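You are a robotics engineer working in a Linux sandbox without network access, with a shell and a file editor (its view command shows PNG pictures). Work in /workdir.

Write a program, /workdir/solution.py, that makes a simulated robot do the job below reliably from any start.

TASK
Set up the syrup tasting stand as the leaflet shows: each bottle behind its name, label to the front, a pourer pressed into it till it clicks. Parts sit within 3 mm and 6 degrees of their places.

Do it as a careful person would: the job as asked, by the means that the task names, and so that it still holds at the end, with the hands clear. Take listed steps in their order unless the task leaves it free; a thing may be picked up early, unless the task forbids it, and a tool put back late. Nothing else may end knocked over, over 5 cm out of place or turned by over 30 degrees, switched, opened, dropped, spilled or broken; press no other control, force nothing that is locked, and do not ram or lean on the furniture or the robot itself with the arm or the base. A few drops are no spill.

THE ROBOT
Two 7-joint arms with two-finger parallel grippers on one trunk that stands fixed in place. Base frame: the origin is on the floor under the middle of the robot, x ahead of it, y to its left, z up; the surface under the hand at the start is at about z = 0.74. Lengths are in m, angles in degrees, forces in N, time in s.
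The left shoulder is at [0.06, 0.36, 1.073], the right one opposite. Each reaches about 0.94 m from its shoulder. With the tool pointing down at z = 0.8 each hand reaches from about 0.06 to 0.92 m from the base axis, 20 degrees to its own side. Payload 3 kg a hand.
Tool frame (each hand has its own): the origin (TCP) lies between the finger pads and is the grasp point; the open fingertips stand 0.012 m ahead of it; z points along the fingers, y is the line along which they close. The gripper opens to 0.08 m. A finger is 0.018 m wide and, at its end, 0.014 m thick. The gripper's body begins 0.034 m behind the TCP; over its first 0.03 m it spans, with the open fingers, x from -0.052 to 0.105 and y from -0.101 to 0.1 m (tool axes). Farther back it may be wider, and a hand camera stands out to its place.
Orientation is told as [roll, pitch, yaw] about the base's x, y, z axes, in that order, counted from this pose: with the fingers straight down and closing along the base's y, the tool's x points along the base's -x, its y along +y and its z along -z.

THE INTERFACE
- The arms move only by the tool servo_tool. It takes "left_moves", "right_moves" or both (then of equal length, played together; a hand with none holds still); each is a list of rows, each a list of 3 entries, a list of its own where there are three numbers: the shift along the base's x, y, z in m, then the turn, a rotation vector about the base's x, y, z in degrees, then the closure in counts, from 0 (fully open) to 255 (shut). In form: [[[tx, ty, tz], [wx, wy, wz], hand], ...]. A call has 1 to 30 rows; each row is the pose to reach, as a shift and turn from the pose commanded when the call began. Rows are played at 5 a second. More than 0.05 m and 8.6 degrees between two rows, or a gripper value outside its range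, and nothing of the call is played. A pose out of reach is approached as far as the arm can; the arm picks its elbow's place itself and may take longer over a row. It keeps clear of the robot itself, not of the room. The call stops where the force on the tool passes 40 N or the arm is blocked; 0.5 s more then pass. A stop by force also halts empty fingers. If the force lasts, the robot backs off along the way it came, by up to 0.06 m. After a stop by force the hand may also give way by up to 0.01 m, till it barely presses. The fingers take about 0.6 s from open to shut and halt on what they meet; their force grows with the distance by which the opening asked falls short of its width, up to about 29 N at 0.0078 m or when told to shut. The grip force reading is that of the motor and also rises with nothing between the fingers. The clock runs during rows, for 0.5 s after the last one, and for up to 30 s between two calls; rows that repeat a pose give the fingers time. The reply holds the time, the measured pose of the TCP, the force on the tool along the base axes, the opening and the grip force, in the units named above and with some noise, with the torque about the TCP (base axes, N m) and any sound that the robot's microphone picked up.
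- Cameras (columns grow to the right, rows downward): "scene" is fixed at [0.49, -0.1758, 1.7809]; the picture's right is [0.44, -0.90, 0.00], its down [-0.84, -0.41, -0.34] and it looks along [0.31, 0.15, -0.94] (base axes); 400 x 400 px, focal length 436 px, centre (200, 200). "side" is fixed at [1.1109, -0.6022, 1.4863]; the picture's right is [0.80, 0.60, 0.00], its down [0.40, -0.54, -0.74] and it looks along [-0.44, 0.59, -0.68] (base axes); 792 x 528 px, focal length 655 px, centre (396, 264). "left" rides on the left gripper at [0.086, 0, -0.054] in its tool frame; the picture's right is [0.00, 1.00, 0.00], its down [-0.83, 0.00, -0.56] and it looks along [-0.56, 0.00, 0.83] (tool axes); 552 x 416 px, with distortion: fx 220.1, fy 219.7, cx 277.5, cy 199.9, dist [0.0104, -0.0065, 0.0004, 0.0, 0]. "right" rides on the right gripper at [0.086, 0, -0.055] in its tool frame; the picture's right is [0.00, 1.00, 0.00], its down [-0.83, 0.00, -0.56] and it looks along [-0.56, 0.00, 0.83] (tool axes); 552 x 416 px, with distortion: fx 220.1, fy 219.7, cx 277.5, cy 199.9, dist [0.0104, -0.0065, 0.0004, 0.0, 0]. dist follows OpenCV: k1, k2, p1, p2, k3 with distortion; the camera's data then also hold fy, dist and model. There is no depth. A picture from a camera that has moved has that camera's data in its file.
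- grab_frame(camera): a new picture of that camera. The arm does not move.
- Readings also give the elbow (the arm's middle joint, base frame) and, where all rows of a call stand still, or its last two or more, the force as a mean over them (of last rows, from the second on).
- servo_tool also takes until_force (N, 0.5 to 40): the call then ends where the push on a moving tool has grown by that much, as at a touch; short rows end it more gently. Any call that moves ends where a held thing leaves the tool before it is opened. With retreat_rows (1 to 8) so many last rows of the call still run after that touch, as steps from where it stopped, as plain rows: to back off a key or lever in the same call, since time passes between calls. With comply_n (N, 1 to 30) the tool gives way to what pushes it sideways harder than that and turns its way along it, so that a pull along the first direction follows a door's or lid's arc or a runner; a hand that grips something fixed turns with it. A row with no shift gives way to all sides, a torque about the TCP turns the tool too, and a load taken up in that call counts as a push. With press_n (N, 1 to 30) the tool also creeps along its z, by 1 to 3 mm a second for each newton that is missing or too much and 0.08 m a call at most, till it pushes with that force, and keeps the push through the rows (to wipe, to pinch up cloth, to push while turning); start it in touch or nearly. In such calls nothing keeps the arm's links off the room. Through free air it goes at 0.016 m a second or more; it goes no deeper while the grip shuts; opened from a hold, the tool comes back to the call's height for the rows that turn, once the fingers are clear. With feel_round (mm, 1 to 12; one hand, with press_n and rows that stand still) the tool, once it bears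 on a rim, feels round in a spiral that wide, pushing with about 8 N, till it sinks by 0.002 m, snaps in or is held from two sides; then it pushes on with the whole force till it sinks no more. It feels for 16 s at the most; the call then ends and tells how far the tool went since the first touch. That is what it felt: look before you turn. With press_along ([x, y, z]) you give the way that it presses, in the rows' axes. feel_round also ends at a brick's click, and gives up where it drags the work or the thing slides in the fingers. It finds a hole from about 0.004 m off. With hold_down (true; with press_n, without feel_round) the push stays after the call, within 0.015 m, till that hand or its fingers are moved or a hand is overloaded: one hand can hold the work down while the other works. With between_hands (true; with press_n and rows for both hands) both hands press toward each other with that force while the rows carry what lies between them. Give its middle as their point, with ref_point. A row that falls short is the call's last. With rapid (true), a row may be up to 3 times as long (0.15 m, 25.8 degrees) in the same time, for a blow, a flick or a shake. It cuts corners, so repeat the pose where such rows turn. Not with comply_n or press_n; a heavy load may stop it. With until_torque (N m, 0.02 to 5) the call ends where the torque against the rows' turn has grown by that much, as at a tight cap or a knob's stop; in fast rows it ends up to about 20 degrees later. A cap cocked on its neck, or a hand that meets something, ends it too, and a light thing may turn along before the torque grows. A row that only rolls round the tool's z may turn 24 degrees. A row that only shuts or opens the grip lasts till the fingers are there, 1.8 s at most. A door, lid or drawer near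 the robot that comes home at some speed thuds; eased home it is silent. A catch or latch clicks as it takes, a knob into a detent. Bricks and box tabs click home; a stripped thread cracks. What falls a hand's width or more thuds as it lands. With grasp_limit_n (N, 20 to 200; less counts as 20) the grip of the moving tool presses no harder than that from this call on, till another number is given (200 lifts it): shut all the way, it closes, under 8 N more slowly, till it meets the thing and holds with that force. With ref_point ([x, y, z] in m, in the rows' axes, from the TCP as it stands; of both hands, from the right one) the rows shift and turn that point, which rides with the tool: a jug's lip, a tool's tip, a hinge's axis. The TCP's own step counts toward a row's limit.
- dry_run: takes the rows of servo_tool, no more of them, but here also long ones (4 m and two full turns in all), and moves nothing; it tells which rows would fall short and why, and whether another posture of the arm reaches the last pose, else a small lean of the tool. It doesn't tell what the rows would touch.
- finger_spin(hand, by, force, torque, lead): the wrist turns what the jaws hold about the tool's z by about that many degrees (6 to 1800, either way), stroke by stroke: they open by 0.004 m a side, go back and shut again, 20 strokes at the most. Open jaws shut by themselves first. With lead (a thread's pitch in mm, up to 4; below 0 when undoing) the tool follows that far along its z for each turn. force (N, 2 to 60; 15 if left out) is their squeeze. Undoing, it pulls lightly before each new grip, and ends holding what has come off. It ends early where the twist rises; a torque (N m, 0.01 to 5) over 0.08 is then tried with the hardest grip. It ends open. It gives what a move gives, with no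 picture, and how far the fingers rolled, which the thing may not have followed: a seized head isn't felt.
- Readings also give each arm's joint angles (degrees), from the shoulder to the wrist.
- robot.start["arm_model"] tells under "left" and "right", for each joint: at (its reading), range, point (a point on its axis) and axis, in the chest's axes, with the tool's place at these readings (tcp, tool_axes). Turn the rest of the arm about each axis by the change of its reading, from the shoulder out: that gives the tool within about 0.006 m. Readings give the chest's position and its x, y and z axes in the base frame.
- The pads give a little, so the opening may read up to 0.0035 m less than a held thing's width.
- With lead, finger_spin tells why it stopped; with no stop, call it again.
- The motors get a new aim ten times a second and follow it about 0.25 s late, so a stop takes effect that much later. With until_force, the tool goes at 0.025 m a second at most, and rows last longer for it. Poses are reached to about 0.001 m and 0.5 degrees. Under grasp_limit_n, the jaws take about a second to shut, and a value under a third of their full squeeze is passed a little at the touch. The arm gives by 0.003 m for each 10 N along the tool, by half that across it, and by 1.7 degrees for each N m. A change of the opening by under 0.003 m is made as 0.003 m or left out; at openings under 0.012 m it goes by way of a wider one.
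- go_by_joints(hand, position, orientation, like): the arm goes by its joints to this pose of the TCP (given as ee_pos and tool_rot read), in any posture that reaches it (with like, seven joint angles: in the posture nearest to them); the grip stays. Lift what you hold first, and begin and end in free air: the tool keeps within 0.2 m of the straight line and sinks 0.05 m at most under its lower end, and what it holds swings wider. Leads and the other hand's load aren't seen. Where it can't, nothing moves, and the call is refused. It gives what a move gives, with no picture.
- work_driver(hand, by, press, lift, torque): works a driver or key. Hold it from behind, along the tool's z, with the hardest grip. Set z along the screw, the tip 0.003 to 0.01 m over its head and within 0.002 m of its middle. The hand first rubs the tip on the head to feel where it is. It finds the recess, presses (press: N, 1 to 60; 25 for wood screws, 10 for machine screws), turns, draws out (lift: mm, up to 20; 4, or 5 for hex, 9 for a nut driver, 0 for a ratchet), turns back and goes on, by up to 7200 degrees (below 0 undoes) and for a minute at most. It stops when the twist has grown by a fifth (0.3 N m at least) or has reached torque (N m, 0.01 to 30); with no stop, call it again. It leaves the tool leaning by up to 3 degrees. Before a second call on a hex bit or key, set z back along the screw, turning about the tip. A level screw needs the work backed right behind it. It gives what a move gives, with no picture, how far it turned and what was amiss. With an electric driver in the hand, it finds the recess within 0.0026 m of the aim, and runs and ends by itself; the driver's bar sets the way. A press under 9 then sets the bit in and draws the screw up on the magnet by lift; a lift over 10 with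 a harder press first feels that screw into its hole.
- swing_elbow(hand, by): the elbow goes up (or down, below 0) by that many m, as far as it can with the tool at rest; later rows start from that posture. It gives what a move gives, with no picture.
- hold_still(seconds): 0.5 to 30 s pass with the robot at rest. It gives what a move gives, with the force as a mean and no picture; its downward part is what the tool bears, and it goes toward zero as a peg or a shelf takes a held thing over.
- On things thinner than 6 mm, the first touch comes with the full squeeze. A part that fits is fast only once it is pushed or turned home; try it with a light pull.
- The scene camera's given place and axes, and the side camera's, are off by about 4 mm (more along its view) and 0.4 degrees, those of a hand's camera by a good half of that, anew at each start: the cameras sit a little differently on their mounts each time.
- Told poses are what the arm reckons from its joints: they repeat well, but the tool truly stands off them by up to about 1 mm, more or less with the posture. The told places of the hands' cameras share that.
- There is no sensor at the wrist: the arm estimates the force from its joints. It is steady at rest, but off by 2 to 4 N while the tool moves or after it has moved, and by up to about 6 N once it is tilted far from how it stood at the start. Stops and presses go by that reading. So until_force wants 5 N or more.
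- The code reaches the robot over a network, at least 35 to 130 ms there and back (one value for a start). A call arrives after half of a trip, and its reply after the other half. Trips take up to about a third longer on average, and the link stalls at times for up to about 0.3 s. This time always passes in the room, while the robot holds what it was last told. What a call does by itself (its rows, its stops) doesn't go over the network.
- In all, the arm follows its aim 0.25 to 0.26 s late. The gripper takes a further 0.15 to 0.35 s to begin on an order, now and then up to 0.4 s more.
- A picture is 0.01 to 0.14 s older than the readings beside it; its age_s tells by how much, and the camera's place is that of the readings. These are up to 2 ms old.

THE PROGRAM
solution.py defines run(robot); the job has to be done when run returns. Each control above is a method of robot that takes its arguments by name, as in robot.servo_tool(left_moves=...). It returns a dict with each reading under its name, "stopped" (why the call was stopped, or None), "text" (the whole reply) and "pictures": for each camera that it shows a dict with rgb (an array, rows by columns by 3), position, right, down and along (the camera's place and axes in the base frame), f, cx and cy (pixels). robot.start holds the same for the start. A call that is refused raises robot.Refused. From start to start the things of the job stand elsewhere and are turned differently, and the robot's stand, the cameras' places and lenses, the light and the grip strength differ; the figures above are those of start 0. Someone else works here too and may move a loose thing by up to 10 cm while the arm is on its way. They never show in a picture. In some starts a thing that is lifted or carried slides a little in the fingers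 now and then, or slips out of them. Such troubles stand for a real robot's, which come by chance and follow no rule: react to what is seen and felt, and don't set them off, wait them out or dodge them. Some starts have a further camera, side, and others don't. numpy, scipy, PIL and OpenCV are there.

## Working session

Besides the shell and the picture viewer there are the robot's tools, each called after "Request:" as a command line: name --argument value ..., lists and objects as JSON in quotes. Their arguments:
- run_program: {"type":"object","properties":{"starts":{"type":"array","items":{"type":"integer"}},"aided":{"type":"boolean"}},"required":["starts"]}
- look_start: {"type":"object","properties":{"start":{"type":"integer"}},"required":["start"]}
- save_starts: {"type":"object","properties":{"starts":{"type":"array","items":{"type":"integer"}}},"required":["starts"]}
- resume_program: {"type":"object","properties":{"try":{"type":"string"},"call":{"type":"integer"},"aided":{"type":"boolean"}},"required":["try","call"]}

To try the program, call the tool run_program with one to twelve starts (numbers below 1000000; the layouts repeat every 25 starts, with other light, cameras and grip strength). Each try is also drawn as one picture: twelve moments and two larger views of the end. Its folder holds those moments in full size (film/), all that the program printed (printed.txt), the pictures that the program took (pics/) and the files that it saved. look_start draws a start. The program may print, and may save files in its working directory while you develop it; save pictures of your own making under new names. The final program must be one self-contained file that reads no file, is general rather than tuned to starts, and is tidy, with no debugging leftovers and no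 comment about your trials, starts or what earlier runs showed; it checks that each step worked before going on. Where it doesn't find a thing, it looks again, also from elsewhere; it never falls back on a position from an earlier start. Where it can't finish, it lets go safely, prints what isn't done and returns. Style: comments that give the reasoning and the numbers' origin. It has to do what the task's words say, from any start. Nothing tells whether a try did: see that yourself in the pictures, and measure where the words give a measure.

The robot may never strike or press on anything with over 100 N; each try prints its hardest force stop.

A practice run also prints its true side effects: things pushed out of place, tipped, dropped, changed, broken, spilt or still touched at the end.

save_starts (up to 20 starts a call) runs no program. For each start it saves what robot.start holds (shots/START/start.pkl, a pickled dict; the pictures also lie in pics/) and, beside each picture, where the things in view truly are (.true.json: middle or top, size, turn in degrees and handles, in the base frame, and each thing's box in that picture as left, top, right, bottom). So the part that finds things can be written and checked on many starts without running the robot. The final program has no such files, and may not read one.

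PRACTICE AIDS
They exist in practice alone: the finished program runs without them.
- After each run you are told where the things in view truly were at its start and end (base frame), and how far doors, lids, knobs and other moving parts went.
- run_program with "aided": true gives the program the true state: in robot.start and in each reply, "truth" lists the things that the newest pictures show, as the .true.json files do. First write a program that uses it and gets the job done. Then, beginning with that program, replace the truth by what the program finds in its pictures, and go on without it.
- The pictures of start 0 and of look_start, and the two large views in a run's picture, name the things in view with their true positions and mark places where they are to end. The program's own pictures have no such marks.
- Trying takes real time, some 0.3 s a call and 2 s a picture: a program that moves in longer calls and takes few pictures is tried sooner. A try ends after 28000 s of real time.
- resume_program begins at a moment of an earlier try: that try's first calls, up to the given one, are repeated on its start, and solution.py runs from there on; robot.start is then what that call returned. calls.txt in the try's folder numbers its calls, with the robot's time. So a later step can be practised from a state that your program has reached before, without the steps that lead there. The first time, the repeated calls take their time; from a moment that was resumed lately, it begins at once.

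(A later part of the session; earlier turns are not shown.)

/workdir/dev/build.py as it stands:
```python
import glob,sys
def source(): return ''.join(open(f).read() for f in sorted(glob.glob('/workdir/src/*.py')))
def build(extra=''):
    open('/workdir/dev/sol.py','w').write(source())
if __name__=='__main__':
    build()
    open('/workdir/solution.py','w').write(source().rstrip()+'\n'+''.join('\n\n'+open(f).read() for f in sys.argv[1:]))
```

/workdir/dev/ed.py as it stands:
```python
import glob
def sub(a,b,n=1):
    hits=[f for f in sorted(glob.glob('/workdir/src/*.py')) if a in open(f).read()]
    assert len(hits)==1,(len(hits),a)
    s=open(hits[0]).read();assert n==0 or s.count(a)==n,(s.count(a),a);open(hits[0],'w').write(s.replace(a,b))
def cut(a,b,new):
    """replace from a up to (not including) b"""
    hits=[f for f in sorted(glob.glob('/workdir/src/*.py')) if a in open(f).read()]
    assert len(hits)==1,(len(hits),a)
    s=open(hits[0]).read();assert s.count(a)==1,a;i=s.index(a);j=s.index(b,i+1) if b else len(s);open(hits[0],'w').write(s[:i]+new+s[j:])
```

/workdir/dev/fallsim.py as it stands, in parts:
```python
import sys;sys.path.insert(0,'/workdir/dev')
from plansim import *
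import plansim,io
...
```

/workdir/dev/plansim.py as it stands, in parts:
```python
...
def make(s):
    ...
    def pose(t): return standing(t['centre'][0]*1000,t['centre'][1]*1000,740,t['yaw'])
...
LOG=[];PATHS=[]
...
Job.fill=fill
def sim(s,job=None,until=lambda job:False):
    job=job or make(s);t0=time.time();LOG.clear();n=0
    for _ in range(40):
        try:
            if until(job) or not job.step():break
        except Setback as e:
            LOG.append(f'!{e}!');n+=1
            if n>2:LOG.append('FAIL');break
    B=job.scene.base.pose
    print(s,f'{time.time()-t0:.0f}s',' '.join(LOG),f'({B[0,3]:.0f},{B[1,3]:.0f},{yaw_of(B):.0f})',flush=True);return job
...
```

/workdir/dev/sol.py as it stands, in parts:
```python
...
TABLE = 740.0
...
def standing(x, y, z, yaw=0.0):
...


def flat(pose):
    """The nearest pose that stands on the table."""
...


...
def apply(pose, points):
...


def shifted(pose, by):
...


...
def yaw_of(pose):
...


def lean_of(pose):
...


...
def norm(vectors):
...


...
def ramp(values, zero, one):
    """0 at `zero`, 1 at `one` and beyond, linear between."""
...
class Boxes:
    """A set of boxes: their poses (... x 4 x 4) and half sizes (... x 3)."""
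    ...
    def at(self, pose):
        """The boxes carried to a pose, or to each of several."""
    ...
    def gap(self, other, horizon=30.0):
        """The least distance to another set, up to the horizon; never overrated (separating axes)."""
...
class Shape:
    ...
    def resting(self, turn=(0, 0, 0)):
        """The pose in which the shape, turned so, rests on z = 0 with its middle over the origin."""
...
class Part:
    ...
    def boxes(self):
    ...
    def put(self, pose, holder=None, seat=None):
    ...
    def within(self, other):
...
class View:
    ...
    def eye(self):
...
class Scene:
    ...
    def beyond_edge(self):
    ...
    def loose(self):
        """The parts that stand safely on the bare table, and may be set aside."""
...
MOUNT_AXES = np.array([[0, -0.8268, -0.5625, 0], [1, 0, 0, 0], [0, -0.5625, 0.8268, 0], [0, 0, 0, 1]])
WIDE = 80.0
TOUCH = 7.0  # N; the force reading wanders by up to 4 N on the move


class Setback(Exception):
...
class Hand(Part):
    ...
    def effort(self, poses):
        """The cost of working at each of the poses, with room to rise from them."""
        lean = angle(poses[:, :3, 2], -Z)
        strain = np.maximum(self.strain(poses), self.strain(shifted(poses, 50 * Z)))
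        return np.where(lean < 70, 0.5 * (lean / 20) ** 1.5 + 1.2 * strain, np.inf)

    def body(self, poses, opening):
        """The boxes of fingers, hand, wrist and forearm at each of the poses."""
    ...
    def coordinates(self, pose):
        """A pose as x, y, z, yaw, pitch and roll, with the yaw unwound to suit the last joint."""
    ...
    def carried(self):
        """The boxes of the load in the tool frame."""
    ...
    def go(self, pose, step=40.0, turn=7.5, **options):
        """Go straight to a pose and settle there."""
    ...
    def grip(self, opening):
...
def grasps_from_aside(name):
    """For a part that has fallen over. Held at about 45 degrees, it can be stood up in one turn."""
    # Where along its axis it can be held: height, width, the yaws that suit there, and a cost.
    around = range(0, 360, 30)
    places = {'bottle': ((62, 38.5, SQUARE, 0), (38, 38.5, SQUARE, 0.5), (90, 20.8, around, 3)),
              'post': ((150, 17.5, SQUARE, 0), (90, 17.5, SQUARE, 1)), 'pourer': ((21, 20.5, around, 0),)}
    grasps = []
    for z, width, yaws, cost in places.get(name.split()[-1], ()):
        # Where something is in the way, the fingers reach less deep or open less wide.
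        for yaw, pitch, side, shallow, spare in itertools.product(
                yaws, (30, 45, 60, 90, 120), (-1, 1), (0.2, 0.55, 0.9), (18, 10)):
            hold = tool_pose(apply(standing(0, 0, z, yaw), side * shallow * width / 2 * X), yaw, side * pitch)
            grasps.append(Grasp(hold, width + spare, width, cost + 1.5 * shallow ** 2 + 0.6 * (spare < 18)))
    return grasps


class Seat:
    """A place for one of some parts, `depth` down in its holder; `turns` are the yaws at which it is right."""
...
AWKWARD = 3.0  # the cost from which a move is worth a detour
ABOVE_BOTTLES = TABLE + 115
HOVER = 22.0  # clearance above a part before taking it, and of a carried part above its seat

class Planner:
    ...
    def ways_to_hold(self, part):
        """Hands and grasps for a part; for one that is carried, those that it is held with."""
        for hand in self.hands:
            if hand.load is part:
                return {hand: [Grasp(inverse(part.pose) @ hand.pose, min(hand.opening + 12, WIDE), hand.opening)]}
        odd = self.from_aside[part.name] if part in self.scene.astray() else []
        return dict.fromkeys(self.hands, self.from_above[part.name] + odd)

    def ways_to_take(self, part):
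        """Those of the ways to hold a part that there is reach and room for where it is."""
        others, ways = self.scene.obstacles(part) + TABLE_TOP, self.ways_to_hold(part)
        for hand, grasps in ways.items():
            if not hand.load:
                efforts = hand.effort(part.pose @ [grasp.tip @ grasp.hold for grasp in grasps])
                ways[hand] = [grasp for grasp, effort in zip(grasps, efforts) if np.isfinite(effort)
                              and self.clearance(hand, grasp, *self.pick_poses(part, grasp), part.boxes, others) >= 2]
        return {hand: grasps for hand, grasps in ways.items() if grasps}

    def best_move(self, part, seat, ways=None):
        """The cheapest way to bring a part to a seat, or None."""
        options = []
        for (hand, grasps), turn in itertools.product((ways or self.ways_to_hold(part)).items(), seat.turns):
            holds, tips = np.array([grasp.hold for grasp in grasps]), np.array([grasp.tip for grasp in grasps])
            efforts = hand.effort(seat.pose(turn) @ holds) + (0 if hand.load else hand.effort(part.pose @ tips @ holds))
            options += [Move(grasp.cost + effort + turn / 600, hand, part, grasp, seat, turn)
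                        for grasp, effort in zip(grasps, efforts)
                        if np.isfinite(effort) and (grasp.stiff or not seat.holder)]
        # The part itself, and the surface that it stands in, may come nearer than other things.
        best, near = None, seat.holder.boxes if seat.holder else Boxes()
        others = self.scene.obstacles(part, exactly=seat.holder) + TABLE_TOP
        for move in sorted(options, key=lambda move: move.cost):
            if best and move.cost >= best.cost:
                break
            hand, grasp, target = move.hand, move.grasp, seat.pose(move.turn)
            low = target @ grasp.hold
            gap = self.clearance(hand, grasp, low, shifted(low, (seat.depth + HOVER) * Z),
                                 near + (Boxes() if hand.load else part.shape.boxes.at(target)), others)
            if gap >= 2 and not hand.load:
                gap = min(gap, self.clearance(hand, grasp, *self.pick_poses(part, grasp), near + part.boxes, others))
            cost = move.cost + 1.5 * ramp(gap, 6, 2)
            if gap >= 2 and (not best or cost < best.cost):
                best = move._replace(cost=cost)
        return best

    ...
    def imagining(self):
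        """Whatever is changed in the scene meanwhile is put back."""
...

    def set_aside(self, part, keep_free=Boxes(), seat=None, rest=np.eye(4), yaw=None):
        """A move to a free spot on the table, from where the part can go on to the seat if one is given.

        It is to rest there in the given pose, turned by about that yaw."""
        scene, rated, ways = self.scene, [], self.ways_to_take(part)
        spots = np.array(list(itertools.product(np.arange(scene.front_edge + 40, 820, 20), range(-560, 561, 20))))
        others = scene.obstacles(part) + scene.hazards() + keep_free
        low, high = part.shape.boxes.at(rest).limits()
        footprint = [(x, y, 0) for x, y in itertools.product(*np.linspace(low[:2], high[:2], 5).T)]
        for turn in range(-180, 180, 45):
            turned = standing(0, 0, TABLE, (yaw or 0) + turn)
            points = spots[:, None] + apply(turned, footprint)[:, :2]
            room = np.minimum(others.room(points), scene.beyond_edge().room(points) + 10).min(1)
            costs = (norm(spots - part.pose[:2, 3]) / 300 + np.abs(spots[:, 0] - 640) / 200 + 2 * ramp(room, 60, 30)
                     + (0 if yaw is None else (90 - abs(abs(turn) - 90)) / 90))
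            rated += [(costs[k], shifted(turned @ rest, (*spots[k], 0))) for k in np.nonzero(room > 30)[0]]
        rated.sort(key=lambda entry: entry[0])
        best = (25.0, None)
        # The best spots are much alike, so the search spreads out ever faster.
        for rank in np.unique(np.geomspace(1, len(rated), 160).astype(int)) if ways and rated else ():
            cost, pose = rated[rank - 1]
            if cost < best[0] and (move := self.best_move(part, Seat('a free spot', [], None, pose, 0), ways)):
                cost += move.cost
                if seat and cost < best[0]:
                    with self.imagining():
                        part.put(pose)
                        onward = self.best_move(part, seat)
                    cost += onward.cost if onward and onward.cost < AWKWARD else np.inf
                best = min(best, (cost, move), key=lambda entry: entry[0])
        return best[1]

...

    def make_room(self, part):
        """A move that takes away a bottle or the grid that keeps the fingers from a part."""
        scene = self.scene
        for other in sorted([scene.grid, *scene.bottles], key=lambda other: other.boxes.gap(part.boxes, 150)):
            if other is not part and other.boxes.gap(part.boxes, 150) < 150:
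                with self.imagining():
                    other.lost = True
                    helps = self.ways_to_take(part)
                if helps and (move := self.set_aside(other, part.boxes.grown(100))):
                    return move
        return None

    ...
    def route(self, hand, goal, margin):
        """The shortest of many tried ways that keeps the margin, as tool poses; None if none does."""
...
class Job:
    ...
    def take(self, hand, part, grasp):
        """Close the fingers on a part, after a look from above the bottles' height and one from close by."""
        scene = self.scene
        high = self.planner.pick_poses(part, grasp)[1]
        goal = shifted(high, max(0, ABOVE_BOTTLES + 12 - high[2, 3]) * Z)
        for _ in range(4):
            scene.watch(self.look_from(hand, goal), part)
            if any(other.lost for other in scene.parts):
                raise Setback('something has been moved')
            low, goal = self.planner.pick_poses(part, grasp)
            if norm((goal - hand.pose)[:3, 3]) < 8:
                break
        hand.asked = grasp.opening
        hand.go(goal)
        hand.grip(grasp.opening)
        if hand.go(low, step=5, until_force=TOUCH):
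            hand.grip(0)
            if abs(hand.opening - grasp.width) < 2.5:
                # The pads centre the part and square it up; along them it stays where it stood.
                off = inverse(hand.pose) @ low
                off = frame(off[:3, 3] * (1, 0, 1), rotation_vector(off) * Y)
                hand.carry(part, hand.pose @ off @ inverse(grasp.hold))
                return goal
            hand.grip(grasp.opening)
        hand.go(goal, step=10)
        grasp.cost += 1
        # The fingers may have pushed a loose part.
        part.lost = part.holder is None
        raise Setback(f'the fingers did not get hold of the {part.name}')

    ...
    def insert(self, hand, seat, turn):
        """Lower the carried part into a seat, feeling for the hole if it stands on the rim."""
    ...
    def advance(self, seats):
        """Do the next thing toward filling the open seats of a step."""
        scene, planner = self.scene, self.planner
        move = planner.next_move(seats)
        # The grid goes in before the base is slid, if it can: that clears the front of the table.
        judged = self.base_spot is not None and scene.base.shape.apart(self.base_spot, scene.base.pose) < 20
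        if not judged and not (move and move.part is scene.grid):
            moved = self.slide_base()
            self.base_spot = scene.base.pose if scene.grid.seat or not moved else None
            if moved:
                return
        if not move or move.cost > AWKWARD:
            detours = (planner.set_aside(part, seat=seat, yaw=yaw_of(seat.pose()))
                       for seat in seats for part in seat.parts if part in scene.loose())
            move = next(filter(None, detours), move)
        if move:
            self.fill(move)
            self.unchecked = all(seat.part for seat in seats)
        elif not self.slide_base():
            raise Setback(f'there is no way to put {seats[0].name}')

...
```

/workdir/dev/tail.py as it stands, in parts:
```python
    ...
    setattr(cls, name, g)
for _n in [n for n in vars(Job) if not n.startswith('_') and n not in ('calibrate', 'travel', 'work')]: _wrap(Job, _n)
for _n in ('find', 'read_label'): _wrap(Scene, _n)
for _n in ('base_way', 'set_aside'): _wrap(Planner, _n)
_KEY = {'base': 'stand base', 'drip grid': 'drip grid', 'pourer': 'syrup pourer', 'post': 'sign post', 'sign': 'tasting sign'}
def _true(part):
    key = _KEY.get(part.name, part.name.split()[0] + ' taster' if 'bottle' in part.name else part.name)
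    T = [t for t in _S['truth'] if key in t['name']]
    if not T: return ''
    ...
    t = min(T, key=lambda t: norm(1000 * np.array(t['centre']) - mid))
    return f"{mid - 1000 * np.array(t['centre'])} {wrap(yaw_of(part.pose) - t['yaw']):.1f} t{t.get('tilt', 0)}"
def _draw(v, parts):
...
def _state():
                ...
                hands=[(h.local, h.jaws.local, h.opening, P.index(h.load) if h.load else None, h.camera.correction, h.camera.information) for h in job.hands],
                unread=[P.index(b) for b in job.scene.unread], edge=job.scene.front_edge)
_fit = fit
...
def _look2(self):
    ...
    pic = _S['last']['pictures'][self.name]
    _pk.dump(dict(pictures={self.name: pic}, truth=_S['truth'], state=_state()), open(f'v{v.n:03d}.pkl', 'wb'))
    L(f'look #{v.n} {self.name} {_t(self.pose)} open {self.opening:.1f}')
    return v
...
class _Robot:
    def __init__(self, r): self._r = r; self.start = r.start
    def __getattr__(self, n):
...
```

```bash
cd /workdir && cat > /tmp/e.py <<'E'
import sys;sys.path.insert(0,'/workdir/dev')
from ed import *
sub("(0.2, 0.55, 0.9), (18, 10)","(0.2, 0.55, 0.85, 1.15), (18, 10)")
cut('''    def set_aside(self''','''        scene, rated, ways =''','''    def set_aside(self, part, keep_free=Boxes(), rest=np.eye(4), onward=None):
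        """A move to a free spot on the table, where the part is to rest in the given pose at any yaw.

        If it is to go on from there, `onward` gives the move for that, or None."""
''')
cut('''        for turn in range(-180, 180, 45):
            turned''','''        rated.sort(''','''        for yaw in range(0, 360, 45):
            turned = standing(0, 0, TABLE, yaw)
            points = spots[:, None] + apply(turned, footprint)[:, :2]
            room = np.minimum(others.room(points), scene.beyond_edge().room(points) + 10).min(1)
            costs = (norm(spots - part.pose[:2, 3]) / 300 + np.abs(spots[:, 0] - 640) / 200 + 2 * ramp(room, 60, 30)
                     + self.random.uniform(0, 0.2, len(spots)))
            rated += [(costs[k], shifted(turned @ rest, (*spots[k], 0))) for k in np.nonzero(room > 30)[0]]
''')
cut('''                if seat and cost < best[0]:''','''    def make_room(''','''                if onward and cost < best[0]:
                    with self.imagining():
                        part.put(pose)
                        cost += getattr(onward(), 'cost', np.inf)
                best = min(best, (cost, move), key=lambda entry: entry[0])
        return best[1]

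    def detour(self, part, seat):
        """A move that sets a part down where it is easier to take to its seat."""
        def onward():
            move = self.best_move(part, seat)
            return move if move and move.cost < AWKWARD else None

        return self.set_aside(part, onward=onward)

    def put_away(self, part):
        """A move that gets a fallen or carried part upright in a safe place, or else lays it where that can be done."""
        def onward():
            here = Seat('a free spot', [], None, flat(part.pose), 0, range(0, 360, 45))
            return self.best_move(part, self.homes.get(part, here))

        move = self.best_move(part, self.homes[part]) if part in self.homes else self.set_aside(part)
        if not move and self.from_aside[part.name]:
            move = self.set_aside(part, rest=part.shape.resting(-90 * X), onward=onward)
        return move

''')
sub('''            detours = (planner.set_aside(part, seat=seat, yaw=yaw_of(seat.pose()))
                       for seat in seats for part in seat.parts if part in scene.loose())
''','''            detours = (planner.detour(part, seat) for seat in seats for part in seat.parts if part in scene.loose())
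''')
sub('''        for hand in self.hands:
            if hand.load is part:''','''        for hand in self.hands:
            if part.within(hand):''')
sub('''            if not hand.load:
                efforts = hand.effort(part.pose''','''            if not part.within(hand):
                efforts = hand.effort(part.pose''')
sub('''            efforts = hand.effort(seat.pose(turn) @ holds) + (0 if hand.load else hand.effort(part.pose @ tips @ holds))
''','''            efforts = hand.effort(seat.pose(turn) @ holds) + (0 if held else hand.effort(part.pose @ tips @ holds))
''')
sub('''        options = []
        for (hand, grasps), turn''','''        options, held = [], any(part.within(hand) for hand in self.hands)
        for (hand, grasps), turn''')
sub("near + (Boxes() if hand.load else part.shape.boxes.at(target))","near + (Boxes() if held else part.shape.boxes.at(target))")
sub("            if gap >= 2 and not hand.load:","            if gap >= 2 and not held:")
sub('''        strain = np.maximum(self.strain(poses), self.strain(shifted(poses, 50 * Z)))
''','''        raised = poses.copy()
        raised[:, 2, 3] = np.maximum(poses[:, 2, 3] + 55, STAND_OFF)
        strain = np.maximum(self.strain(poses), self.strain(raised))
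''')
sub("ABOVE_BOTTLES = TABLE + 115\n","")
sub("WIDE = 80.0\n","WIDE = 80.0\nABOVE_BOTTLES = TABLE + 115\nSTAND_OFF = ABOVE_BOTTLES + 12  # the TCP's least height for a first look at a thing to take\n")
sub("max(0, ABOVE_BOTTLES + 12 - high[2, 3])","max(0, STAND_OFF - high[2, 3])")
sub("    job=job or make(s)","    job=job or make(s)") if 0 else None
E
python3 /tmp/e.py
python3 - <<'E'
s=open('/workdir/dev/plansim.py').read()
s=s.replace("def sim(s,","""_tr=Job.travel
def travel(self,h,goal):
    try:_tr(self,h,goal)
    except Setback:
        ob=lambda p,S=self.scene:[(q.name[:7],round((h.body(p,h.opening if h.load else WIDE)+h.carried.at(p)).gap(q.boxes))) for q in S.parts if not q.within(h) and (h.body(p,h.opening if h.load else WIDE)+h.carried.at(p)).gap(q.boxes)<20]
        LOG.append(f'[{bool(h.load)} {h.coordinates(h.aim).round()} {ob(h.aim)} > {h.coordinates(goal).round()} {ob(goal)} s{h.strain(goal)}]');raise
Job.travel=travel
def sim(s,""").replace("if n>2:","if n>0:")
open('/workdir/dev/plansim.py','w').write(s)
E
export OMP_NUM_THREADS=1 OPENBLAS_NUM_THREADS=1; (timeout 550 python3 dev/fallsim.py 4 6 8 10 > /tmp/f0.txt 2>&1 & sleep 2; timeout 550 python3 dev/fallsim.py 1 3 9 11 > /tmp/f1.txt 2>&1; wait); cat /tmp/f0.txt /tmp/f1.txt | sed -E 's/ \([-0-9,]*\)$//; s/ +/ /g' | grep -v 's PARK-[^ ]*$' | cut -c1-330
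```

```text
 table(755,289,-141) gap 18 4 29s LAY-rosL0.1p90 PARK-rosL3.4p45^161
 table(701,245,126) gap 20 4 1s PARK-rosL5.8p45 [False [ 690. 238. 867. -144. 45. -0.] [('lemon b', 19)] > [ 690. 238. 812. -144. 45. -0.] [('lemon b', -9)] s[0.38]] !the left hand has no free way! FAIL
 table(762,486,-65) gap 30 4 28s LAY-rosL0.1p90 PARK-rosL3.4p45
 table(617,403,-117) gap 26 6 24s LAY-rosL0.1p90 PARK-rosL3.4p45
 table(692,404,67) gap 27 6 17s LAY-rosL8.1np90 PARK-rosL3.4p45
 base(649,99,-149) gap 7 6 36s LAY-rosL1.0p90 PARK-rosL3.4p45
 table(720,430,163) gap 30 6 26s PARK-minL0.0 LAY-rosL0.1p90 PARK-rosL3.4p45^161
 table(633,210,166) gap 27 8 30s LAY-graL0.1p90 PARK-graL3.4p45
 table(616,185,-157) gap 3 8 29s LAY-graL0.1p90 PARK-graL3.4p45
 table(752,200,-175) gap 30 10 25s LAY-carL1.7p90 PARK-carL3.4p45^161
 table(735,159,120) gap 19 10 27s LAY-carL0.1p90 PARK-carL3.4p45
 base(650,-150,94) gap 4 10 4s PARK-graL0.0 PARK-carL7.6p30^151
 table(744,47,84) gap 4 10 24s LAY-carL0.1p90 PARK-carL3.4p45^161
 table(726,25,25) gap 6 10 4s PARK-rosL0.0 PARK-carL7.1p60^199
 table(675,314,-162) gap 8 1 30s LAY-rosL0.6p90 PARK-rosL3.4p45^161
 table(709,441,119) gap 30 1 26s LAY-rosL0.1p90 PARK-rosL3.4p45
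 table(667,295,-90) gap 18 1 2s LAY-rosL6.0np60 [False [708. 296. 867. 0. 30. -0.] [] > [708. 296. 812. 0. 30. -0.] [('mint bo', -3)] s[0.]] !the left hand has no free way! FAIL
 table(748,407,-14) gap 30 1 30s LAY-rosL1.7p90 PARK-rosL3.4p45
 base(665,155,-136) gap 7 1 29s LAY-rosL0.8p90 PARK-rosL3.5p45^161
 base(635,-145,-39) gap 19 3 32s LAY-carR0.6p90 PARK-carR3.4p45
 table(741,-11,11) gap 30 3 20s LAY-carR1.7p90 PARK-carL3.6p45
 table(771,232,-93) gap 30 3 26s LAY-carL0.1p90 PARK-carL3.4p45^161
 table(616,171,101) gap 4 9 30s LAY-lemL3.1p90 PARK-lemL3.4p45
 table(586,179,-78) gap 13 9 36s LAY-lemL3.3p90 PARK-lemL3.4p45
 table(749,197,53) gap 30 11 2s PARK-carL0.0 PARK-rosL6.8p60
 table(700,231,-7) gap 23 11 3s PARK-minL0.0 PARK-rosL4.6p30 [False [702. 244. 867. 83. 60. -0.] [('caramel', 15)] > [702. 244. 812. 83. 60. -0.] [('caramel', -7)] s[0.]] !the left hand has no free way! FAIL
 base(715,31,-118) gap 11 11 32s LAY-rosL0.8p90 PARK-rosL3.4p45
```

```bash
cd /workdir && cat > /tmp/e.py <<'E'
import sys;sys.path.insert(0,'/workdir/dev')
from ed import *
sub('''            if norm((goal - hand.pose)[:3, 3]) < 8:
                break
        hand.asked = grasp.opening
        hand.go(goal)
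        hand.grip(grasp.opening)
''','''            # The fingers are wide open for a look; where that leaves no room, the look from above has to do.
            if norm((goal - hand.pose)[:3, 3]) < 8 or not self.planner.route(hand, goal, 8.0):
                break
        hand.grip(grasp.opening)
        hand.go(goal, step=10, until_force=TOUCH)
''')
cut('''        best = (25.0, None)''','''    def detour(''','''
        def moves():
            # The best spots are much alike, so the search spreads out ever faster.
            for rank in np.unique(np.geomspace(1, len(rated), 160).astype(int)):
                cost, pose = rated[rank - 1]
                if move := self.best_move(part, Seat('a free spot', [], None, pose, 0), ways):
                    with self.imagining():
                        part.put(pose)
                        then = onward() if onward else move._replace(cost=0)
                    if then:
                        yield move._replace(cost=cost + move.cost + then.cost)

        return min(itertools.islice(moves(), 20 if ways and rated else 0), key=lambda move: move.cost, default=None)

''')
E
python3 /tmp/e.py
python3 - <<'E'
s=open('/workdir/dev/tail.py').read()
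s=s.replace("truth=_S['truth'], state=_state())","truth=_S['truth'], state=_state(), white=self.camera.white)")
s=s.replace("n not in ('calibrate', 'travel', 'work')","n not in ('travel', 'step', 'lookers', 'look_from', 'sweep')")
s=s.replace("('base_way', 'set_aside')","('base_way', 'put_away', 'make_room', 'detour')")
s=s.replace("""    def __init__(self, r): self._r = r; self.start = r.start""","""    def __init__(self, r): self._r = r; self.start = r.start; self.Refused = r.Refused""")
s=s.replace("f\"{mid - 1000 * np.array(t['centre'])} {wrap","f\"{mid - 1000 * np.array(t['centre'])} l{lean_of(part.pose):.0f} {wrap")
s=s.replace("unread=[P.index(b) for b in job.scene.unread]","unread=[P.index(b) for b in job.scene.unread if b in P]")
open('/workdir/dev/tail.py','w').write(s)
E
export OMP_NUM_THREADS=1 OPENBLAS_NUM_THREADS=1; (timeout 550 python3 dev/fallsim.py 4 6 12 14 > /tmp/f0.txt 2>&1 & sleep 2; timeout 550 python3 dev/fallsim.py 1 11 13 15 > /tmp/f1.txt 2>&1; wait); cat /tmp/f0.txt /tmp/f1.txt | sed -E 's/ \([-0-9,]*\)$//; s/ +/ /g' | grep -v 's PARK-[^ ]*$' | cut -c1-330; python3 dev/plansim.py 8 12 24 | cut -c1-200;python3 dev/build.py dev/tail.py
```

```text
 table(755,289,-141) gap 18 4 13s LAY-rosL4.2p90 PARK-rosL3.6p45
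 table(762,486,-65) gap 30 4 9s LAY-rosL3.8p90 PARK-rosL3.6p45^161
 table(617,403,-117) gap 26 6 11s LAY-rosL4.0p90 PARK-rosL3.6p45
 table(692,404,67) gap 27 6 13s LAY-rosL12.3np90 PARK-rosL3.6p45
 base(649,99,-149) gap 7 6 14s LAY-rosL5.7p90 PARK-rosL3.6p45
 table(720,430,163) gap 30 6 12s PARK-minL2.7 LAY-rosL3.9p90 PARK-rosL3.6p45
 table(611,162,-80) gap 7 12 9s LAY-graL12.2np90 PARK-graL3.6p45^161
 table(755,162,-127) gap 4 14 20s LAY-graL5.5p90 PARK-graL3.6p45
 table(675,314,-162) gap 8 1 15s LAY-rosL4.3p90 PARK-rosL3.6p45
 table(709,441,119) gap 30 1 7s LAY-rosL3.9p90 PARK-rosL3.6p45
 table(667,295,-90) gap 18 1 3s LAY-rosL10.6np60^171 PARK-rosL3.6p45
 table(748,407,-14) gap 30 1 12s LAY-rosL5.8p90 PARK-rosL3.5p45
 base(665,155,-136) gap 7 1 14s LAY-rosL5.3p90 PARK-rosL3.6p45
 table(749,197,53) gap 30 11 3s PARK-carL0.7 PARK-rosL8.2p60^163
 table(700,231,-7) gap 23 11 3s PARK-minL0.7 PARK-rosL5.2p30^155
 base(715,31,-118) gap 11 11 13s LAY-rosL5.9p90 PARK-rosL3.7p45
 base(644,86,-174) gap 19 13 7s LAY-lemL3.9p90 PARK-lemL3.5p45^161
 table(738,253,165) gap 30 15 7s LAY-carL3.9p90 PARK-carL3.5p45
 base(629,-135,27) gap 5 15 11s LAY-carR5.1p90 PARK-carR3.5p45
 table(737,168,94) gap 1 15 9s LAY-carL7.4p90 PARK-carL3.7p45
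8 13s PARK-driL2.6 driR2.5^168 BASE(908,-183,24)[r15:0.6] lemL0.0 rosL0.4 minL0.0 graL0.0 carL0.5 pouR0.0 pouR0.0 pouR0.0 pouR0.0 pouR0.0 posR0.0 posR0.0 sigL0.2 (608,-27,-90)
12 14s PARK-driR6.1^208 driR0.0^208 BASE(702,-35,-87)[l15:0.1] lemL0.0 rosL0.0 minL0.0 graL0.0 carL0.0 pouR0.0 pouR0.2 pouR0.0 pouR0.0 pouR2.5c posR0.1 posR0.0 sigL0.7 (618,-35,-93)
24 21s BASE(676,25,-100)[l15:0.1] PARK-driL6.2 driL0.0 carL0.0 graL0.4 minL0.0 rosL0.0 lemL0.0 pouR0.0 pouR0.0^193 pouR0.0^193 pouR0.0^193 pouR2.5c^193 posR0.0 posR0.5 sigL1.6 (616,25,-88)
```

Request:
run_program --starts '[31,33,37,43,44,0]' --aided true

```text
start 31: the program ran to its end; ended at 1425 s after 695 calls; force stops 0; side effects: none; picture: runs/015_start31/film.png
truly, at the start (base frame, m): tasting stand base middle [0.811, 0.025, 0.753], turned 13.0 degrees; lemon taster bottle middle [0.653, 0.327, 0.789], turned 84.0 degrees; rose taster bottle middle [0.729, 0.501, 0.789], turned -106.0 degrees; mint taster bottle middle [0.79, 0.407, 0.789], turned -89.0 degrees; grape taster bottle middle [0.585, 0.426, 0.789], turned -89.0 degrees; caramel taster bottle middle [0.742, 0.266, 0.789], turned -131.0 degrees; sign post middle [0.781, -0.13, 0.833], turned -87.0 degrees; sign post middle [0.785, -0.2, 0.833], turned -87.0 degrees; drip grid middle [0.583, 0.091, 0.748], turned -86.0 degrees; tasting sign middle [0.831, 0.309, 0.775], turned -90.0 degrees; syrup pourer middle [0.584, -0.165, 0.779], turned -71.0 degrees; syrup pourer middle [0.599, -0.208, 0.779], turned -71.0 degrees; syrup pourer middle [0.614, -0.25, 0.779], turned -71.0 degrees; syrup pourer middle [0.639, -0.17, 0.779], turned -71.0 degrees; syrup pourer middle [0.654, -0.213, 0.779], turned -71.0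 degrees; pourer block middle [0.623, -0.199, 0.75], turned -71.0 degrees
truly, at the end (base frame, m): tasting stand base middle [0.706, 0.086, 0.753], turned -54.0 degrees; lemon taster bottle middle [0.653, 0.327, 0.789], turned 84.0 degrees; rose taster bottle middle [0.729, 0.501, 0.789], turned -106.0 degrees; mint taster bottle middle [0.79, 0.407, 0.789], turned -89.0 degrees; grape taster bottle middle [0.585, 0.426, 0.789], turned -89.0 degrees; caramel taster bottle middle [0.742, 0.266, 0.789], turned -131.0 degrees; sign post middle [0.781, -0.13, 0.833], turned -87.0 degrees; sign post middle [0.785, -0.2, 0.833], turned -87.0 degrees; drip grid middle [0.671, 0.06, 0.768], turned -54.0 degrees; tasting sign middle [0.831, 0.309, 0.775], turned -90.0 degrees; syrup pourer middle [0.584, -0.165, 0.779], turned -71.0 degrees; syrup pourer middle [0.599, -0.208, 0.779], turned -71.0 degrees; syrup pourer middle [0.614, -0.25, 0.779], turned -71.0 degrees; syrup pourer middle [0.639, -0.17, 0.779], turned -71.0 degrees; syrup pourer middle [0.654, -0.213, 0.779], turned -71.0 degrees
tmul
  mover.local = mover.local @ about @ frame(change[:3], change[3:]) @ inverse(about)
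solution.py:613: RuntimeWarning: invalid value encountered in matmul
  mover.local = mover.local @ about @ frame(change[:3], change[3:]) @ inverse(about)
Setback: there is no way to put the lemon bottle in its pocket.
solution.py:129: RuntimeWarning: invalid value encountered in divide
  near, far = (-self.halves - start) / way, (self.halves - start) / way
solution.py:42: RuntimeWarning: overflow encountered in matmul
  result[:3, 3] = -pose[:3, :3].T @ pose[:3, 3]
solution.py:75: RuntimeWarning: invalid value encountered in divide
  return vectors / np.maximum(norm(vectors), 1e-9)[..., None]
Setback: there is no way to put the lemon bottle in its pocket.
Setback: there is no way to put the lemon bottle in its pocket.
Setback: there is no way to put the lemon bottle in its pocket.
Setback: there is no way to put the lemon bottle in its pocket.
Setback: there is no way to put the lemon bottle in its pocket.
Setback: there is no way to put the lemon bottle in its pocket.
Setback: there is no way to put the lemon bottle in its pocket.
Setback: there is no way to put the lemon bottle in its pocket.
Setback: there is no way to put the lemon bottle in its pocket.
Setback: there is no way to put the lemon bottle in its pocket.
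Setback: there is no way to put the lemon bottle in its pocket.
Setback: there is no way to put the lemon bottle in its pocket.
Setback: there is no way to put the lemon bottle in its pocket.
Setback: there is no way to put the lemon bottle in its pocket.
Setback: there is no way to put the lemon bottle in its pocket.
Setback: there is no way to put the lemon bottle in its pocket.
Setback: there is no way to put the lemon bottle in its pocket.
Setback: there is no way to put the lemon bottle in its pocket.
Setback: there is no way to put the lemon bottle in its pocket.
Setback: there is no way to put the lemon bottle in its pocket.
Setback: there is no way to put the lemon bottle in its pocket.
Setback: there is no way to put the lemon bottle in its pocket.
Not done: the lemon bottle in its pocket, the rose bottle in its pocket, the mint bottle in its pocket, the grape bottle in its pocket, the caramel bottle in its pocket, a pourer in the lemon bottle, a pourer in the rose bottle, a pourer in the mint bottle, a pourer in the grape bottle, a pourer in the caramel bottle, the left post in its socket, the right post in its socket, the sign in the posts.

start 33: the program ran to its end; ended at 171 s after 80 calls; force stops 0; side effects: none; picture: runs/015_start33/film.png
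truly, at the start (base frame, m): tasting stand base middle [0.908, -0.183, 0.753], turned 24.0 degrees; lemon taster bottle middle [0.742, 0.02, 0.789], turned -159.0 degrees; rose taster bottle middle [0.653, 0.314, 0.789], turned -119.0 degrees; mint taster bottle middle [0.736, 0.247, 0.789], turned -139.0 degrees; grape taster bottle middle [0.662, 0.226, 0.789], turned -57.0 degrees; caramel taster bottle middle [0.737, 0.096, 0.789], turned 75.0 degrees; sign post middle [0.779, -0.364, 0.833], turned -110.0 degrees; sign post middle [0.755, -0.429, 0.833], turned -110.0 degrees; drip grid middle [0.633, -0.069, 0.748], turned 72.0 degrees; tasting sign middle [0.83, 0.182, 0.775], turned -103.0 degrees; syrup pourer middle [0.62, -0.327, 0.779], turned -93.0 degrees; syrup pourer middle [0.618, -0.372, 0.779], turned -93.0 degrees; syrup pourer middle [0.616, -0.417, 0.779], turned -93.0 degrees; syrup pourer middle [0.669, -0.353, 0.779], turned -93.0 degrees; syrup pourer middle [0.667, -0.398, 0.779], turned -93.0 degrees; pourer block middle [0.643, -0.373, 0.75], turned -93.0 degrees
truly, at the end (base frame, m): tasting stand base middle [0.908, -0.183, 0.753], turned 24.0 degrees; lemon taster bottle middle [0.742, 0.02, 0.789], turned -159.0 degrees; rose taster bottle middle [0.653, 0.314, 0.789], turned -119.0 degrees; mint taster bottle middle [0.736, 0.247, 0.789], turned -139.0 degrees; grape taster bottle middle [0.662, 0.226, 0.789], turned -57.0 degrees; caramel taster bottle middle [0.737, 0.096, 0.789], turned 75.0 degrees; sign post middle [0.779, -0.364, 0.833], turned -110.0 degrees; sign post middle [0.755, -0.429, 0.833], turned -110.0 degrees; drip grid middle [0.926, -0.223, 0.768], turned 24.0 degrees; tasting sign middle [0.83,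 0.182, 0.775], turned -103.0 degrees; syrup pourer middle [0.62, -0.327, 0.779], turned -93.0 degrees; syrup pourer middle [0.618, -0.372, 0.779], turned -93.0 degrees; syrup pourer middle [0.616, -0.417, 0.779], turned -93.0 degrees; syrup pourer middle [0.669, -0.353, 0.779], turned -93.0 degrees; syrup pourer middle [0.667, -0.398, 0.779], turned -93.0 degrees; post block middle [0.767, -0.397, 0.752], turned -110.0 degrees
  s = (x.conj() * x).real
solution.py:129: RuntimeWarning: invalid value encountered in divide
  near, far = (-self.halves - start) / way, (self.halves - start) / way
solution.py:612: RuntimeWarning: overflow encountered in matmul
  about = inverse(mover.pose) @ pivot(mover)
solution.py:613: RuntimeWarning: invalid value encountered in matmul
  mover.local = mover.local @ about @ frame(change[:3], change[3:]) @ inverse(about)
solution.py:42: RuntimeWarning: invalid value encountered in matmul
  result[:3, 3] = -pose[:3, :3].T @ pose[:3, 3]
^^^^^^^^^^^^^^^^^
    output = tuple(x.copy() for x in output)
    output = tuple(x.copy() for x in output)
                   ~~~~~~^^
numpy._core._exceptions._ArrayMemoryError: Unable to allocate 110. PiB for an array with shape (5771899, 68571152, 39) and data type float64

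start 37: the program ran to its end; ended at 383 s after 162 calls; force stops 0; side effects: none; picture: runs/015_start37/film.png
truly, at the start (base frame, m): tasting stand base middle [0.702, -0.035, 0.753], turned -87.0 degrees; lemon taster bottle middle [0.676, 0.17, 0.789], turned -77.0 degrees; rose taster bottle middle [0.688, 0.415, 0.789], turned -78.0 degrees; mint taster bottle middle [0.765, 0.302, 0.789], turned -60.0 degrees; grape taster bottle middle [0.58, 0.199, 0.789], turned -10.0 degrees; caramel taster bottle middle [0.783, 0.189, 0.789], turned -127.0 degrees; sign post middle [0.77, -0.277, 0.833], turned -72.0 degrees; sign post middle [0.792, -0.343, 0.833], turned -72.0 degrees; drip grid middle [0.87, -0.085, 0.748], turned 65.0 degrees; tasting sign middle [0.869, 0.281, 0.775], turned -98.0 degrees; syrup pourer middle [0.612, -0.253, 0.779], turned -104.0 degrees; syrup pourer middle [0.601, -0.297, 0.779], turned -104.0 degrees; syrup pourer middle [0.59, -0.34, 0.779], turned -104.0 degrees; syrup pourer middle [0.655, -0.288, 0.779], turned -104.0 degrees; syrup pourer middle [0.644, -0.331, 0.779], turned -104.0 degrees; pourer block middle [0.626, -0.303, 0.75], turned -104.0 degrees
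truly, at the end (base frame, m): tasting stand base middle [0.702, -0.035, 0.753], turned -87.0 degrees; lemon taster bottle middle [0.676, 0.17, 0.789], turned -77.0 degrees; rose taster bottle middle [0.688, 0.415, 0.789], turned -78.0 degrees; mint taster bottle middle [0.765, 0.302, 0.789], turned -60.0 degrees; grape taster bottle middle [0.58, 0.199, 0.789], turned -10.0 degrees; caramel taster bottle middle [0.783, 0.189, 0.789], turned -127.0 degrees; sign post middle [0.77, -0.277, 0.833], turned -72.0 degrees; sign post middle [0.792, -0.343, 0.833], turned -72.0 degrees; drip grid middle [0.66, -0.038, 0.768], turned 93.0 degrees; tasting sign middle [0.869, 0.281, 0.775], turned -98.0 degrees; syrup pourer middle [0.612, -0.253, 0.779], turned -104.0 degrees; syrup pourer middle [0.601, -0.297, 0.779], turned -104.0 degrees; syrup pourer middle [0.59, -0.34, 0.779], turned -104.0 degrees; syrup pourer middle [0.655, -0.288, 0.779], turned -104.0 degrees; syrup pourer middle [0.644, -0.331, 0.779], turned -104.0 degrees; pourer block middle [0.626, -0.303, 0.75], turned -104.0 degrees
Setback: the base is nowhere to be seen.
Setback: the base is nowhere to be seen.
Setback: there is no place to look from.
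Setback: there is no place to look from.
Setback: there is no place to look from.
Setback: there is no place to look from.
Setback: there is no place to look from.
Setback: there is no place to look from.
Setback: there is no place to look from.
Setback: there is no place to look from.
Setback: there is no place to look from.
Setback: there is no place to look from.
Setback: there is no place to look from.
Setback: there is no place to look from.
Setback: there is no place to look from.
Setback: there is no place to look from.
Setback: there is no place to look from.
Setback: there is no place to look from.
Setback: there is no place to look from.
Setback: there is no place to look from.
Setback: there is no place to look from.
Setback: there is no place to look from.
Setback: there is no place to look from.
Setback: there is no place to look from.
Setback: there is no place to look from.
Not done: the lemon bottle in its pocket, the rose bottle in its pocket, the mint bottle in its pocket, the grape bottle in its pocket, the caramel bottle in its pocket, a pourer in the lemon bottle, a pourer in the rose bottle, a pourer in the mint bottle, a pourer in the grape bottle, a pourer in the caramel bottle, the left post in its socket, the right post in its socket, the sign in the posts.

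start 43: the program ran to its end; ended at 323 s after 140 calls; force stops 0; side effects: none; picture: runs/015_start43/film.png
truly, at the start (base frame, m): tasting stand base middle [0.787, -0.028, 0.753], turned -80.0 degrees; lemon taster bottle middle [0.625, 0.167, 0.789], turned -90.0 degrees; rose taster bottle middle [0.774, 0.4, 0.789], turned 35.0 degrees; mint taster bottle middle [0.756, 0.264, 0.789], turned -110.0 degrees; grape taster bottle middle [0.688, 0.201, 0.789], turned -90.0 degrees; caramel taster bottle middle [0.816, 0.184, 0.789], turned -115.0 degrees; sign post middle [0.862, -0.304, 0.833], turned -69.0 degrees; sign post middle [0.887, -0.369, 0.833], turned -69.0 degrees; drip grid middle [0.638, -0.074, 0.748], turned -83.0 degrees; tasting sign middle [0.906, 0.225, 0.775], turned -88.0 degrees; syrup pourer middle [0.67, -0.266, 0.779], turned -110.0 degrees; syrup pourer middle [0.655, -0.309, 0.779], turned -110.0 degrees; syrup pourer middle [0.639, -0.351, 0.779], turned -110.0 degrees; syrup pourer middle [0.709, -0.305, 0.779], turned -110.0 degrees; syrup pourer middle [0.694, -0.347, 0.779], turned -110.0 degrees; pourer block middle [0.679, -0.317, 0.75], turned -110.0 degrees
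truly, at the end (base frame, m): tasting stand base middle [0.703, -0.028, 0.753], turned -75.0 degrees; lemon taster bottle middle [0.625, 0.167, 0.789], turned -90.0 degrees; rose taster bottle middle [0.774, 0.4, 0.789], turned 35.0 degrees; mint taster bottle middle [0.756, 0.264, 0.789], turned -110.0 degrees; grape taster bottle middle [0.688, 0.201, 0.789], turned -90.0 degrees; caramel taster bottle middle [0.816, 0.184, 0.789], turned -115.0 degrees; sign post middle [0.862, -0.304, 0.833], turned -69.0 degrees; sign post middle [0.887, -0.369, 0.833], turned -69.0 degrees; drip grid middle [0.662, -0.04, 0.768], turned -75.0 degrees; tasting sign middle [0.906, 0.225, 0.775], turned -88.0 degrees; syrup pourer middle [0.67, -0.266, 0.779], turned -110.0 degrees; syrup pourer middle [0.655, -0.309, 0.779], turned -110.0 degrees; syrup pourer middle [0.639, -0.351, 0.779], turned -110.0 degrees; syrup pourer middle [0.709, -0.305, 0.779], turned -110.0 degrees; syrup pourer middle [0.694, -0.347, 0.779], turned -110.0 degrees; pourer block middle [0.679, -0.317, 0.75], turned -110.0 degrees
 find_near
    return part.known and len(views) == count or scene.find(part, Floorplan(views))
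                                                 ~~~~~~~~~~^^^^^^^^^^^^^^^^^^^^^^^^
  File "solution.py", line 1917, in g
    r = f(self, *a, **k)
  File "solution.py", line 767, in find
    agreement, pose = plan.search(probes, yaws)
                      ~~~~~~~~~~~^^^^^^^^^^^^^^
  File "solution.py", line 655, in search
    score += weight * self.slice(colour, z)[i:i + len(self.XS), j:j + len(self.YS)]
ValueError: operands could not be broadcast together with shapes (234,454) (134,454) (234,454)

start 44: the program ran to its end; ended at 1249 s after 642 calls; force stops 0; side effects: none; picture: runs/015_start44/film.png
truly, at the start (base frame, m): tasting stand base middle [0.71, 0.012, 0.753], turned -88.0 degrees; lemon taster bottle middle [0.645, 0.261, 0.789], turned -90.0 degrees; rose taster bottle middle [0.777, 0.447, 0.789], turned -164.0 degrees; mint taster bottle middle [0.707, 0.376, 0.789], turned -23.0 degrees; grape taster bottle middle [0.62, 0.336, 0.789], turned 57.0 degrees; caramel taster bottle middle [0.738, 0.27, 0.789], turned -86.0 degrees; sign post middle [0.839, -0.186, 0.833], turned -70.0 degrees; sign post middle [0.864, -0.251, 0.833], turned -70.0 degrees; drip grid middle [0.599, 0.067, 0.748], turned -86.0 degrees; tasting sign middle [0.845, 0.374, 0.775], turned -85.0 degrees; syrup pourer middle [0.592, -0.223, 0.779], turned -100.0 degrees; syrup pourer middle [0.584, -0.268, 0.779], turned -100.0 degrees; syrup pourer middle [0.576, -0.312, 0.779], turned -100.0 degrees; syrup pourer middle [0.637, -0.255, 0.779], turned -100.0 degrees; syrup pourer middle [0.629, -0.299, 0.779], turned -100.0 degrees; pourer block middle [0.609, -0.272, 0.75], turned -100.0 degrees
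truly, at the end (base frame, m): tasting stand base middle [0.71, 0.012, 0.753], turned -88.0 degrees; lemon taster bottle middle [0.645, 0.261, 0.789], turned -90.0 degrees; rose taster bottle middle [0.777, 0.447, 0.789], turned -164.0 degrees; mint taster bottle middle [0.707, 0.376, 0.789], turned -23.0 degrees; grape taster bottle middle [0.62, 0.336, 0.789], turned 57.0 degrees; caramel taster bottle middle [0.738, 0.27, 0.789], turned -86.0 degrees; sign post middle [0.839, -0.186, 0.833], turned -70.0 degrees; sign post middle [0.864, -0.251, 0.833], turned -70.0 degrees; drip grid middle [0.667, 0.011, 0.768], turned -88.0 degrees; tasting sign middle [0.845, 0.374, 0.775], turned -85.0 degrees; syrup pourer middle [0.592, -0.223, 0.779], turned -100.0 degrees; syrup pourer middle [0.584, -0.268, 0.779], turned -100.0 degrees; syrup pourer middle [0.576, -0.312, 0.779], turned -100.0 degrees; syrup pourer middle [0.637, -0.255, 0.779], turned -100.0 degrees; syrup pourer middle [0.629, -0.299, 0.779], turned -100.0 degrees; pourer block middle [0.609, -0.272, 0.75], turned -100.0 degrees
Setback: there is no place to look from.
Setback: there is no place to look from.
Setback: there is no place to look from.
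Setback: there is no place to look from.
Setback: there is no place to look from.
Setback: there is no place to look from.
Setback: there is no place to look from.
Setback: there is no place to look from.
Setback: there is no place to look from.
Setback: there is no place to look from.
Setback: there is no place to look from.
Setback: there is no place to look from.
Setback: there is no place to look from.
Setback: there is no place to look from.
Setback: there is no place to look from.
Setback: there is no place to look from.
Setback: there is no place to look from.
Setback: there is no place to look from.
Setback: there is no place to look from.
Setback: there is no place to look from.
Setback: there is no place to look from.
Setback: there is no place to look from.
Setback: there is no place to look from.
Setback: there is no place to look from.
Setback: there is no place to look from.
Not done: the lemon bottle in its pocket, the rose bottle in its pocket, the mint bottle in its pocket, the grape bottle in its pocket, the caramel bottle in its pocket, a pourer in the lemon bottle, a pourer in the rose bottle, a pourer in the mint bottle, a pourer in the grape bottle, a pourer in the caramel bottle, the left post in its socket, the right post in its socket, the sign in the posts.

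start 0: the program ran to its end; ended at 1550 s after 785 calls; force stops 0; side effects: none; picture: runs/015_start0/film.png
truly, at the start (base frame, m): tasting stand base middle [0.83, -0.134, 0.753], turned 10.0 degrees; lemon taster bottle middle [0.673, 0.089, 0.789], turned -100.0 degrees; rose taster bottle middle [0.787, 0.375, 0.789], turned -123.0 degrees; mint taster bottle middle [0.745, 0.287, 0.789], turned -113.0 degrees; grape taster bottle middle [0.616, 0.159, 0.789], turned -56.0 degrees; caramel taster bottle middle [0.746, 0.162, 0.789], turned -106.0 degrees; sign post middle [0.84, -0.294, 0.833], turned -101.0 degrees; sign post middle [0.826, -0.363, 0.833], turned -101.0 degrees; drip grid middle [0.581, -0.063, 0.748], turned 75.0 degrees; tasting sign middle [0.816, 0.165, 0.775], turned -84.0 degrees; syrup pourer middle [0.653, -0.28, 0.779], turned -127.0 degrees; syrup pourer middle [0.626, -0.316, 0.779], turned -127.0 degrees; syrup pourer middle [0.6, -0.352, 0.779], turned -127.0 degrees; syrup pourer middle [0.68, -0.328, 0.779], turned -127.0 degrees; syrup pourer middle [0.653, -0.364, 0.779], turned -127.0 degrees; pourer block middle [0.647, -0.331, 0.75], turned -127.0 degrees
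truly, at the end (base frame, m): tasting stand base middle [0.63, -0.04, 0.753], turned -82.0 degrees; lemon taster bottle middle [0.62, 0.071, 0.802], turned -82.0 degrees; rose taster bottle middle [0.628, 0.016, 0.802], turned -82.0 degrees; mint taster bottle middle [0.636, -0.039, 0.802], turned -82.0 degrees; grape taster bottle middle [0.644, -0.095, 0.802], turned -82.0 degrees; caramel taster bottle middle [0.651, -0.15, 0.802], turned -82.0 degrees; sign post middle [0.84, -0.294, 0.833], turned -99.0 degrees; sign post middle [0.826, -0.363, 0.833], turned -101.0 degrees; drip grid middle [0.588, -0.046, 0.768], turned 98.0 degrees; tasting sign middle [0.816, 0.165, 0.775], turned -84.0 degrees; syrup pourer middle [0.653, -0.28, 0.779], turned -127.0 degrees; syrup pourer middle [0.626, -0.316, 0.779], turned -127.0 degrees; syrup pourer middle [0.6, -0.352, 0.779], turned -127.0 degrees; syrup pourer middle [0.68, -0.328, 0.779], turned -127.0 degrees; syrup pourer middle [0.653, -0.364, 0.779], turned -127.0 degrees; pourer block middle [0.647, -0.331, 0.75], turned -127.0 degrees
ncountered in divide
  return vectors / np.maximum(norm(vectors), 1e-9)[..., None]
solution.py:612: RuntimeWarning: overflow encountered in matmul
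  about = inverse(mover.pose) @ pivot(mover)
solution.py:613: RuntimeWarning: invalid value encountered in matmul
  mover.local = mover.local @ about @ frame(change[:3], change[3:]) @ inverse(about)
solution.py:42: RuntimeWarning: invalid value encountered in matmul
  result[:3, 3] = -pose[:3, :3].T @ pose[:3, 3]
solution.py:612: RuntimeWarning: invalid value encountered in matmul
  about = inverse(mover.pose) @ pivot(mover)
solution.py:138: RuntimeWarning: invalid value encountered in cast
  cells = np.rint(spots / 2 + (0, 500)).astype(int).clip(0, 999)
Setback: there is no way to put a pourer in the lemon bottle.
Setback: there is no way to put a pourer in the lemon bottle.
Setback: there is no way to put a pourer in the lemon bottle.
Setback: there is no way to put a pourer in the lemon bottle.
Setback: there is no way to put a pourer in the lemon bottle.
Setback: there is no way to put a pourer in the lemon bottle.
Setback: there is no way to put a pourer in the lemon bottle.
Setback: there is no way to put a pourer in the lemon bottle.
Setback: there is no way to put a pourer in the lemon bottle.
Setback: there is no way to put a pourer in the lemon bottle.
Setback: there is no way to put a pourer in the lemon bottle.
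Setback: there is no way to put a pourer in the lemon bottle.
Setback: there is no way to put a pourer in the lemon bottle.
Setback: there is no way to put a pourer in the lemon bottle.
Setback: there is no way to put a pourer in the lemon bottle.
Setback: there is no way to put a pourer in the lemon bottle.
Setback: there is no way to put a pourer in the lemon bottle.
Setback: there is no way to put a pourer in the lemon bottle.
Setback: there is no way to put a pourer in the lemon bottle.
Setback: there is no way to put a pourer in the lemon bottle.
Setback: there is no way to put a pourer in the lemon bottle.
Setback: there is no way to put a pourer in the lemon bottle.
Setback: there is no way to put a pourer in the lemon bottle.
Setback: there is no way to put a pourer in the lemon bottle.
Setback: there is no way to put a pourer in the lemon bottle.
Not done: a pourer in the lemon bottle, a pourer in the rose bottle, a pourer in the mint bottle, a pourer in the grape bottle, a pourer in the caramel bottle, the left post in its socket, the right post in its socket, the sign in the posts.
```

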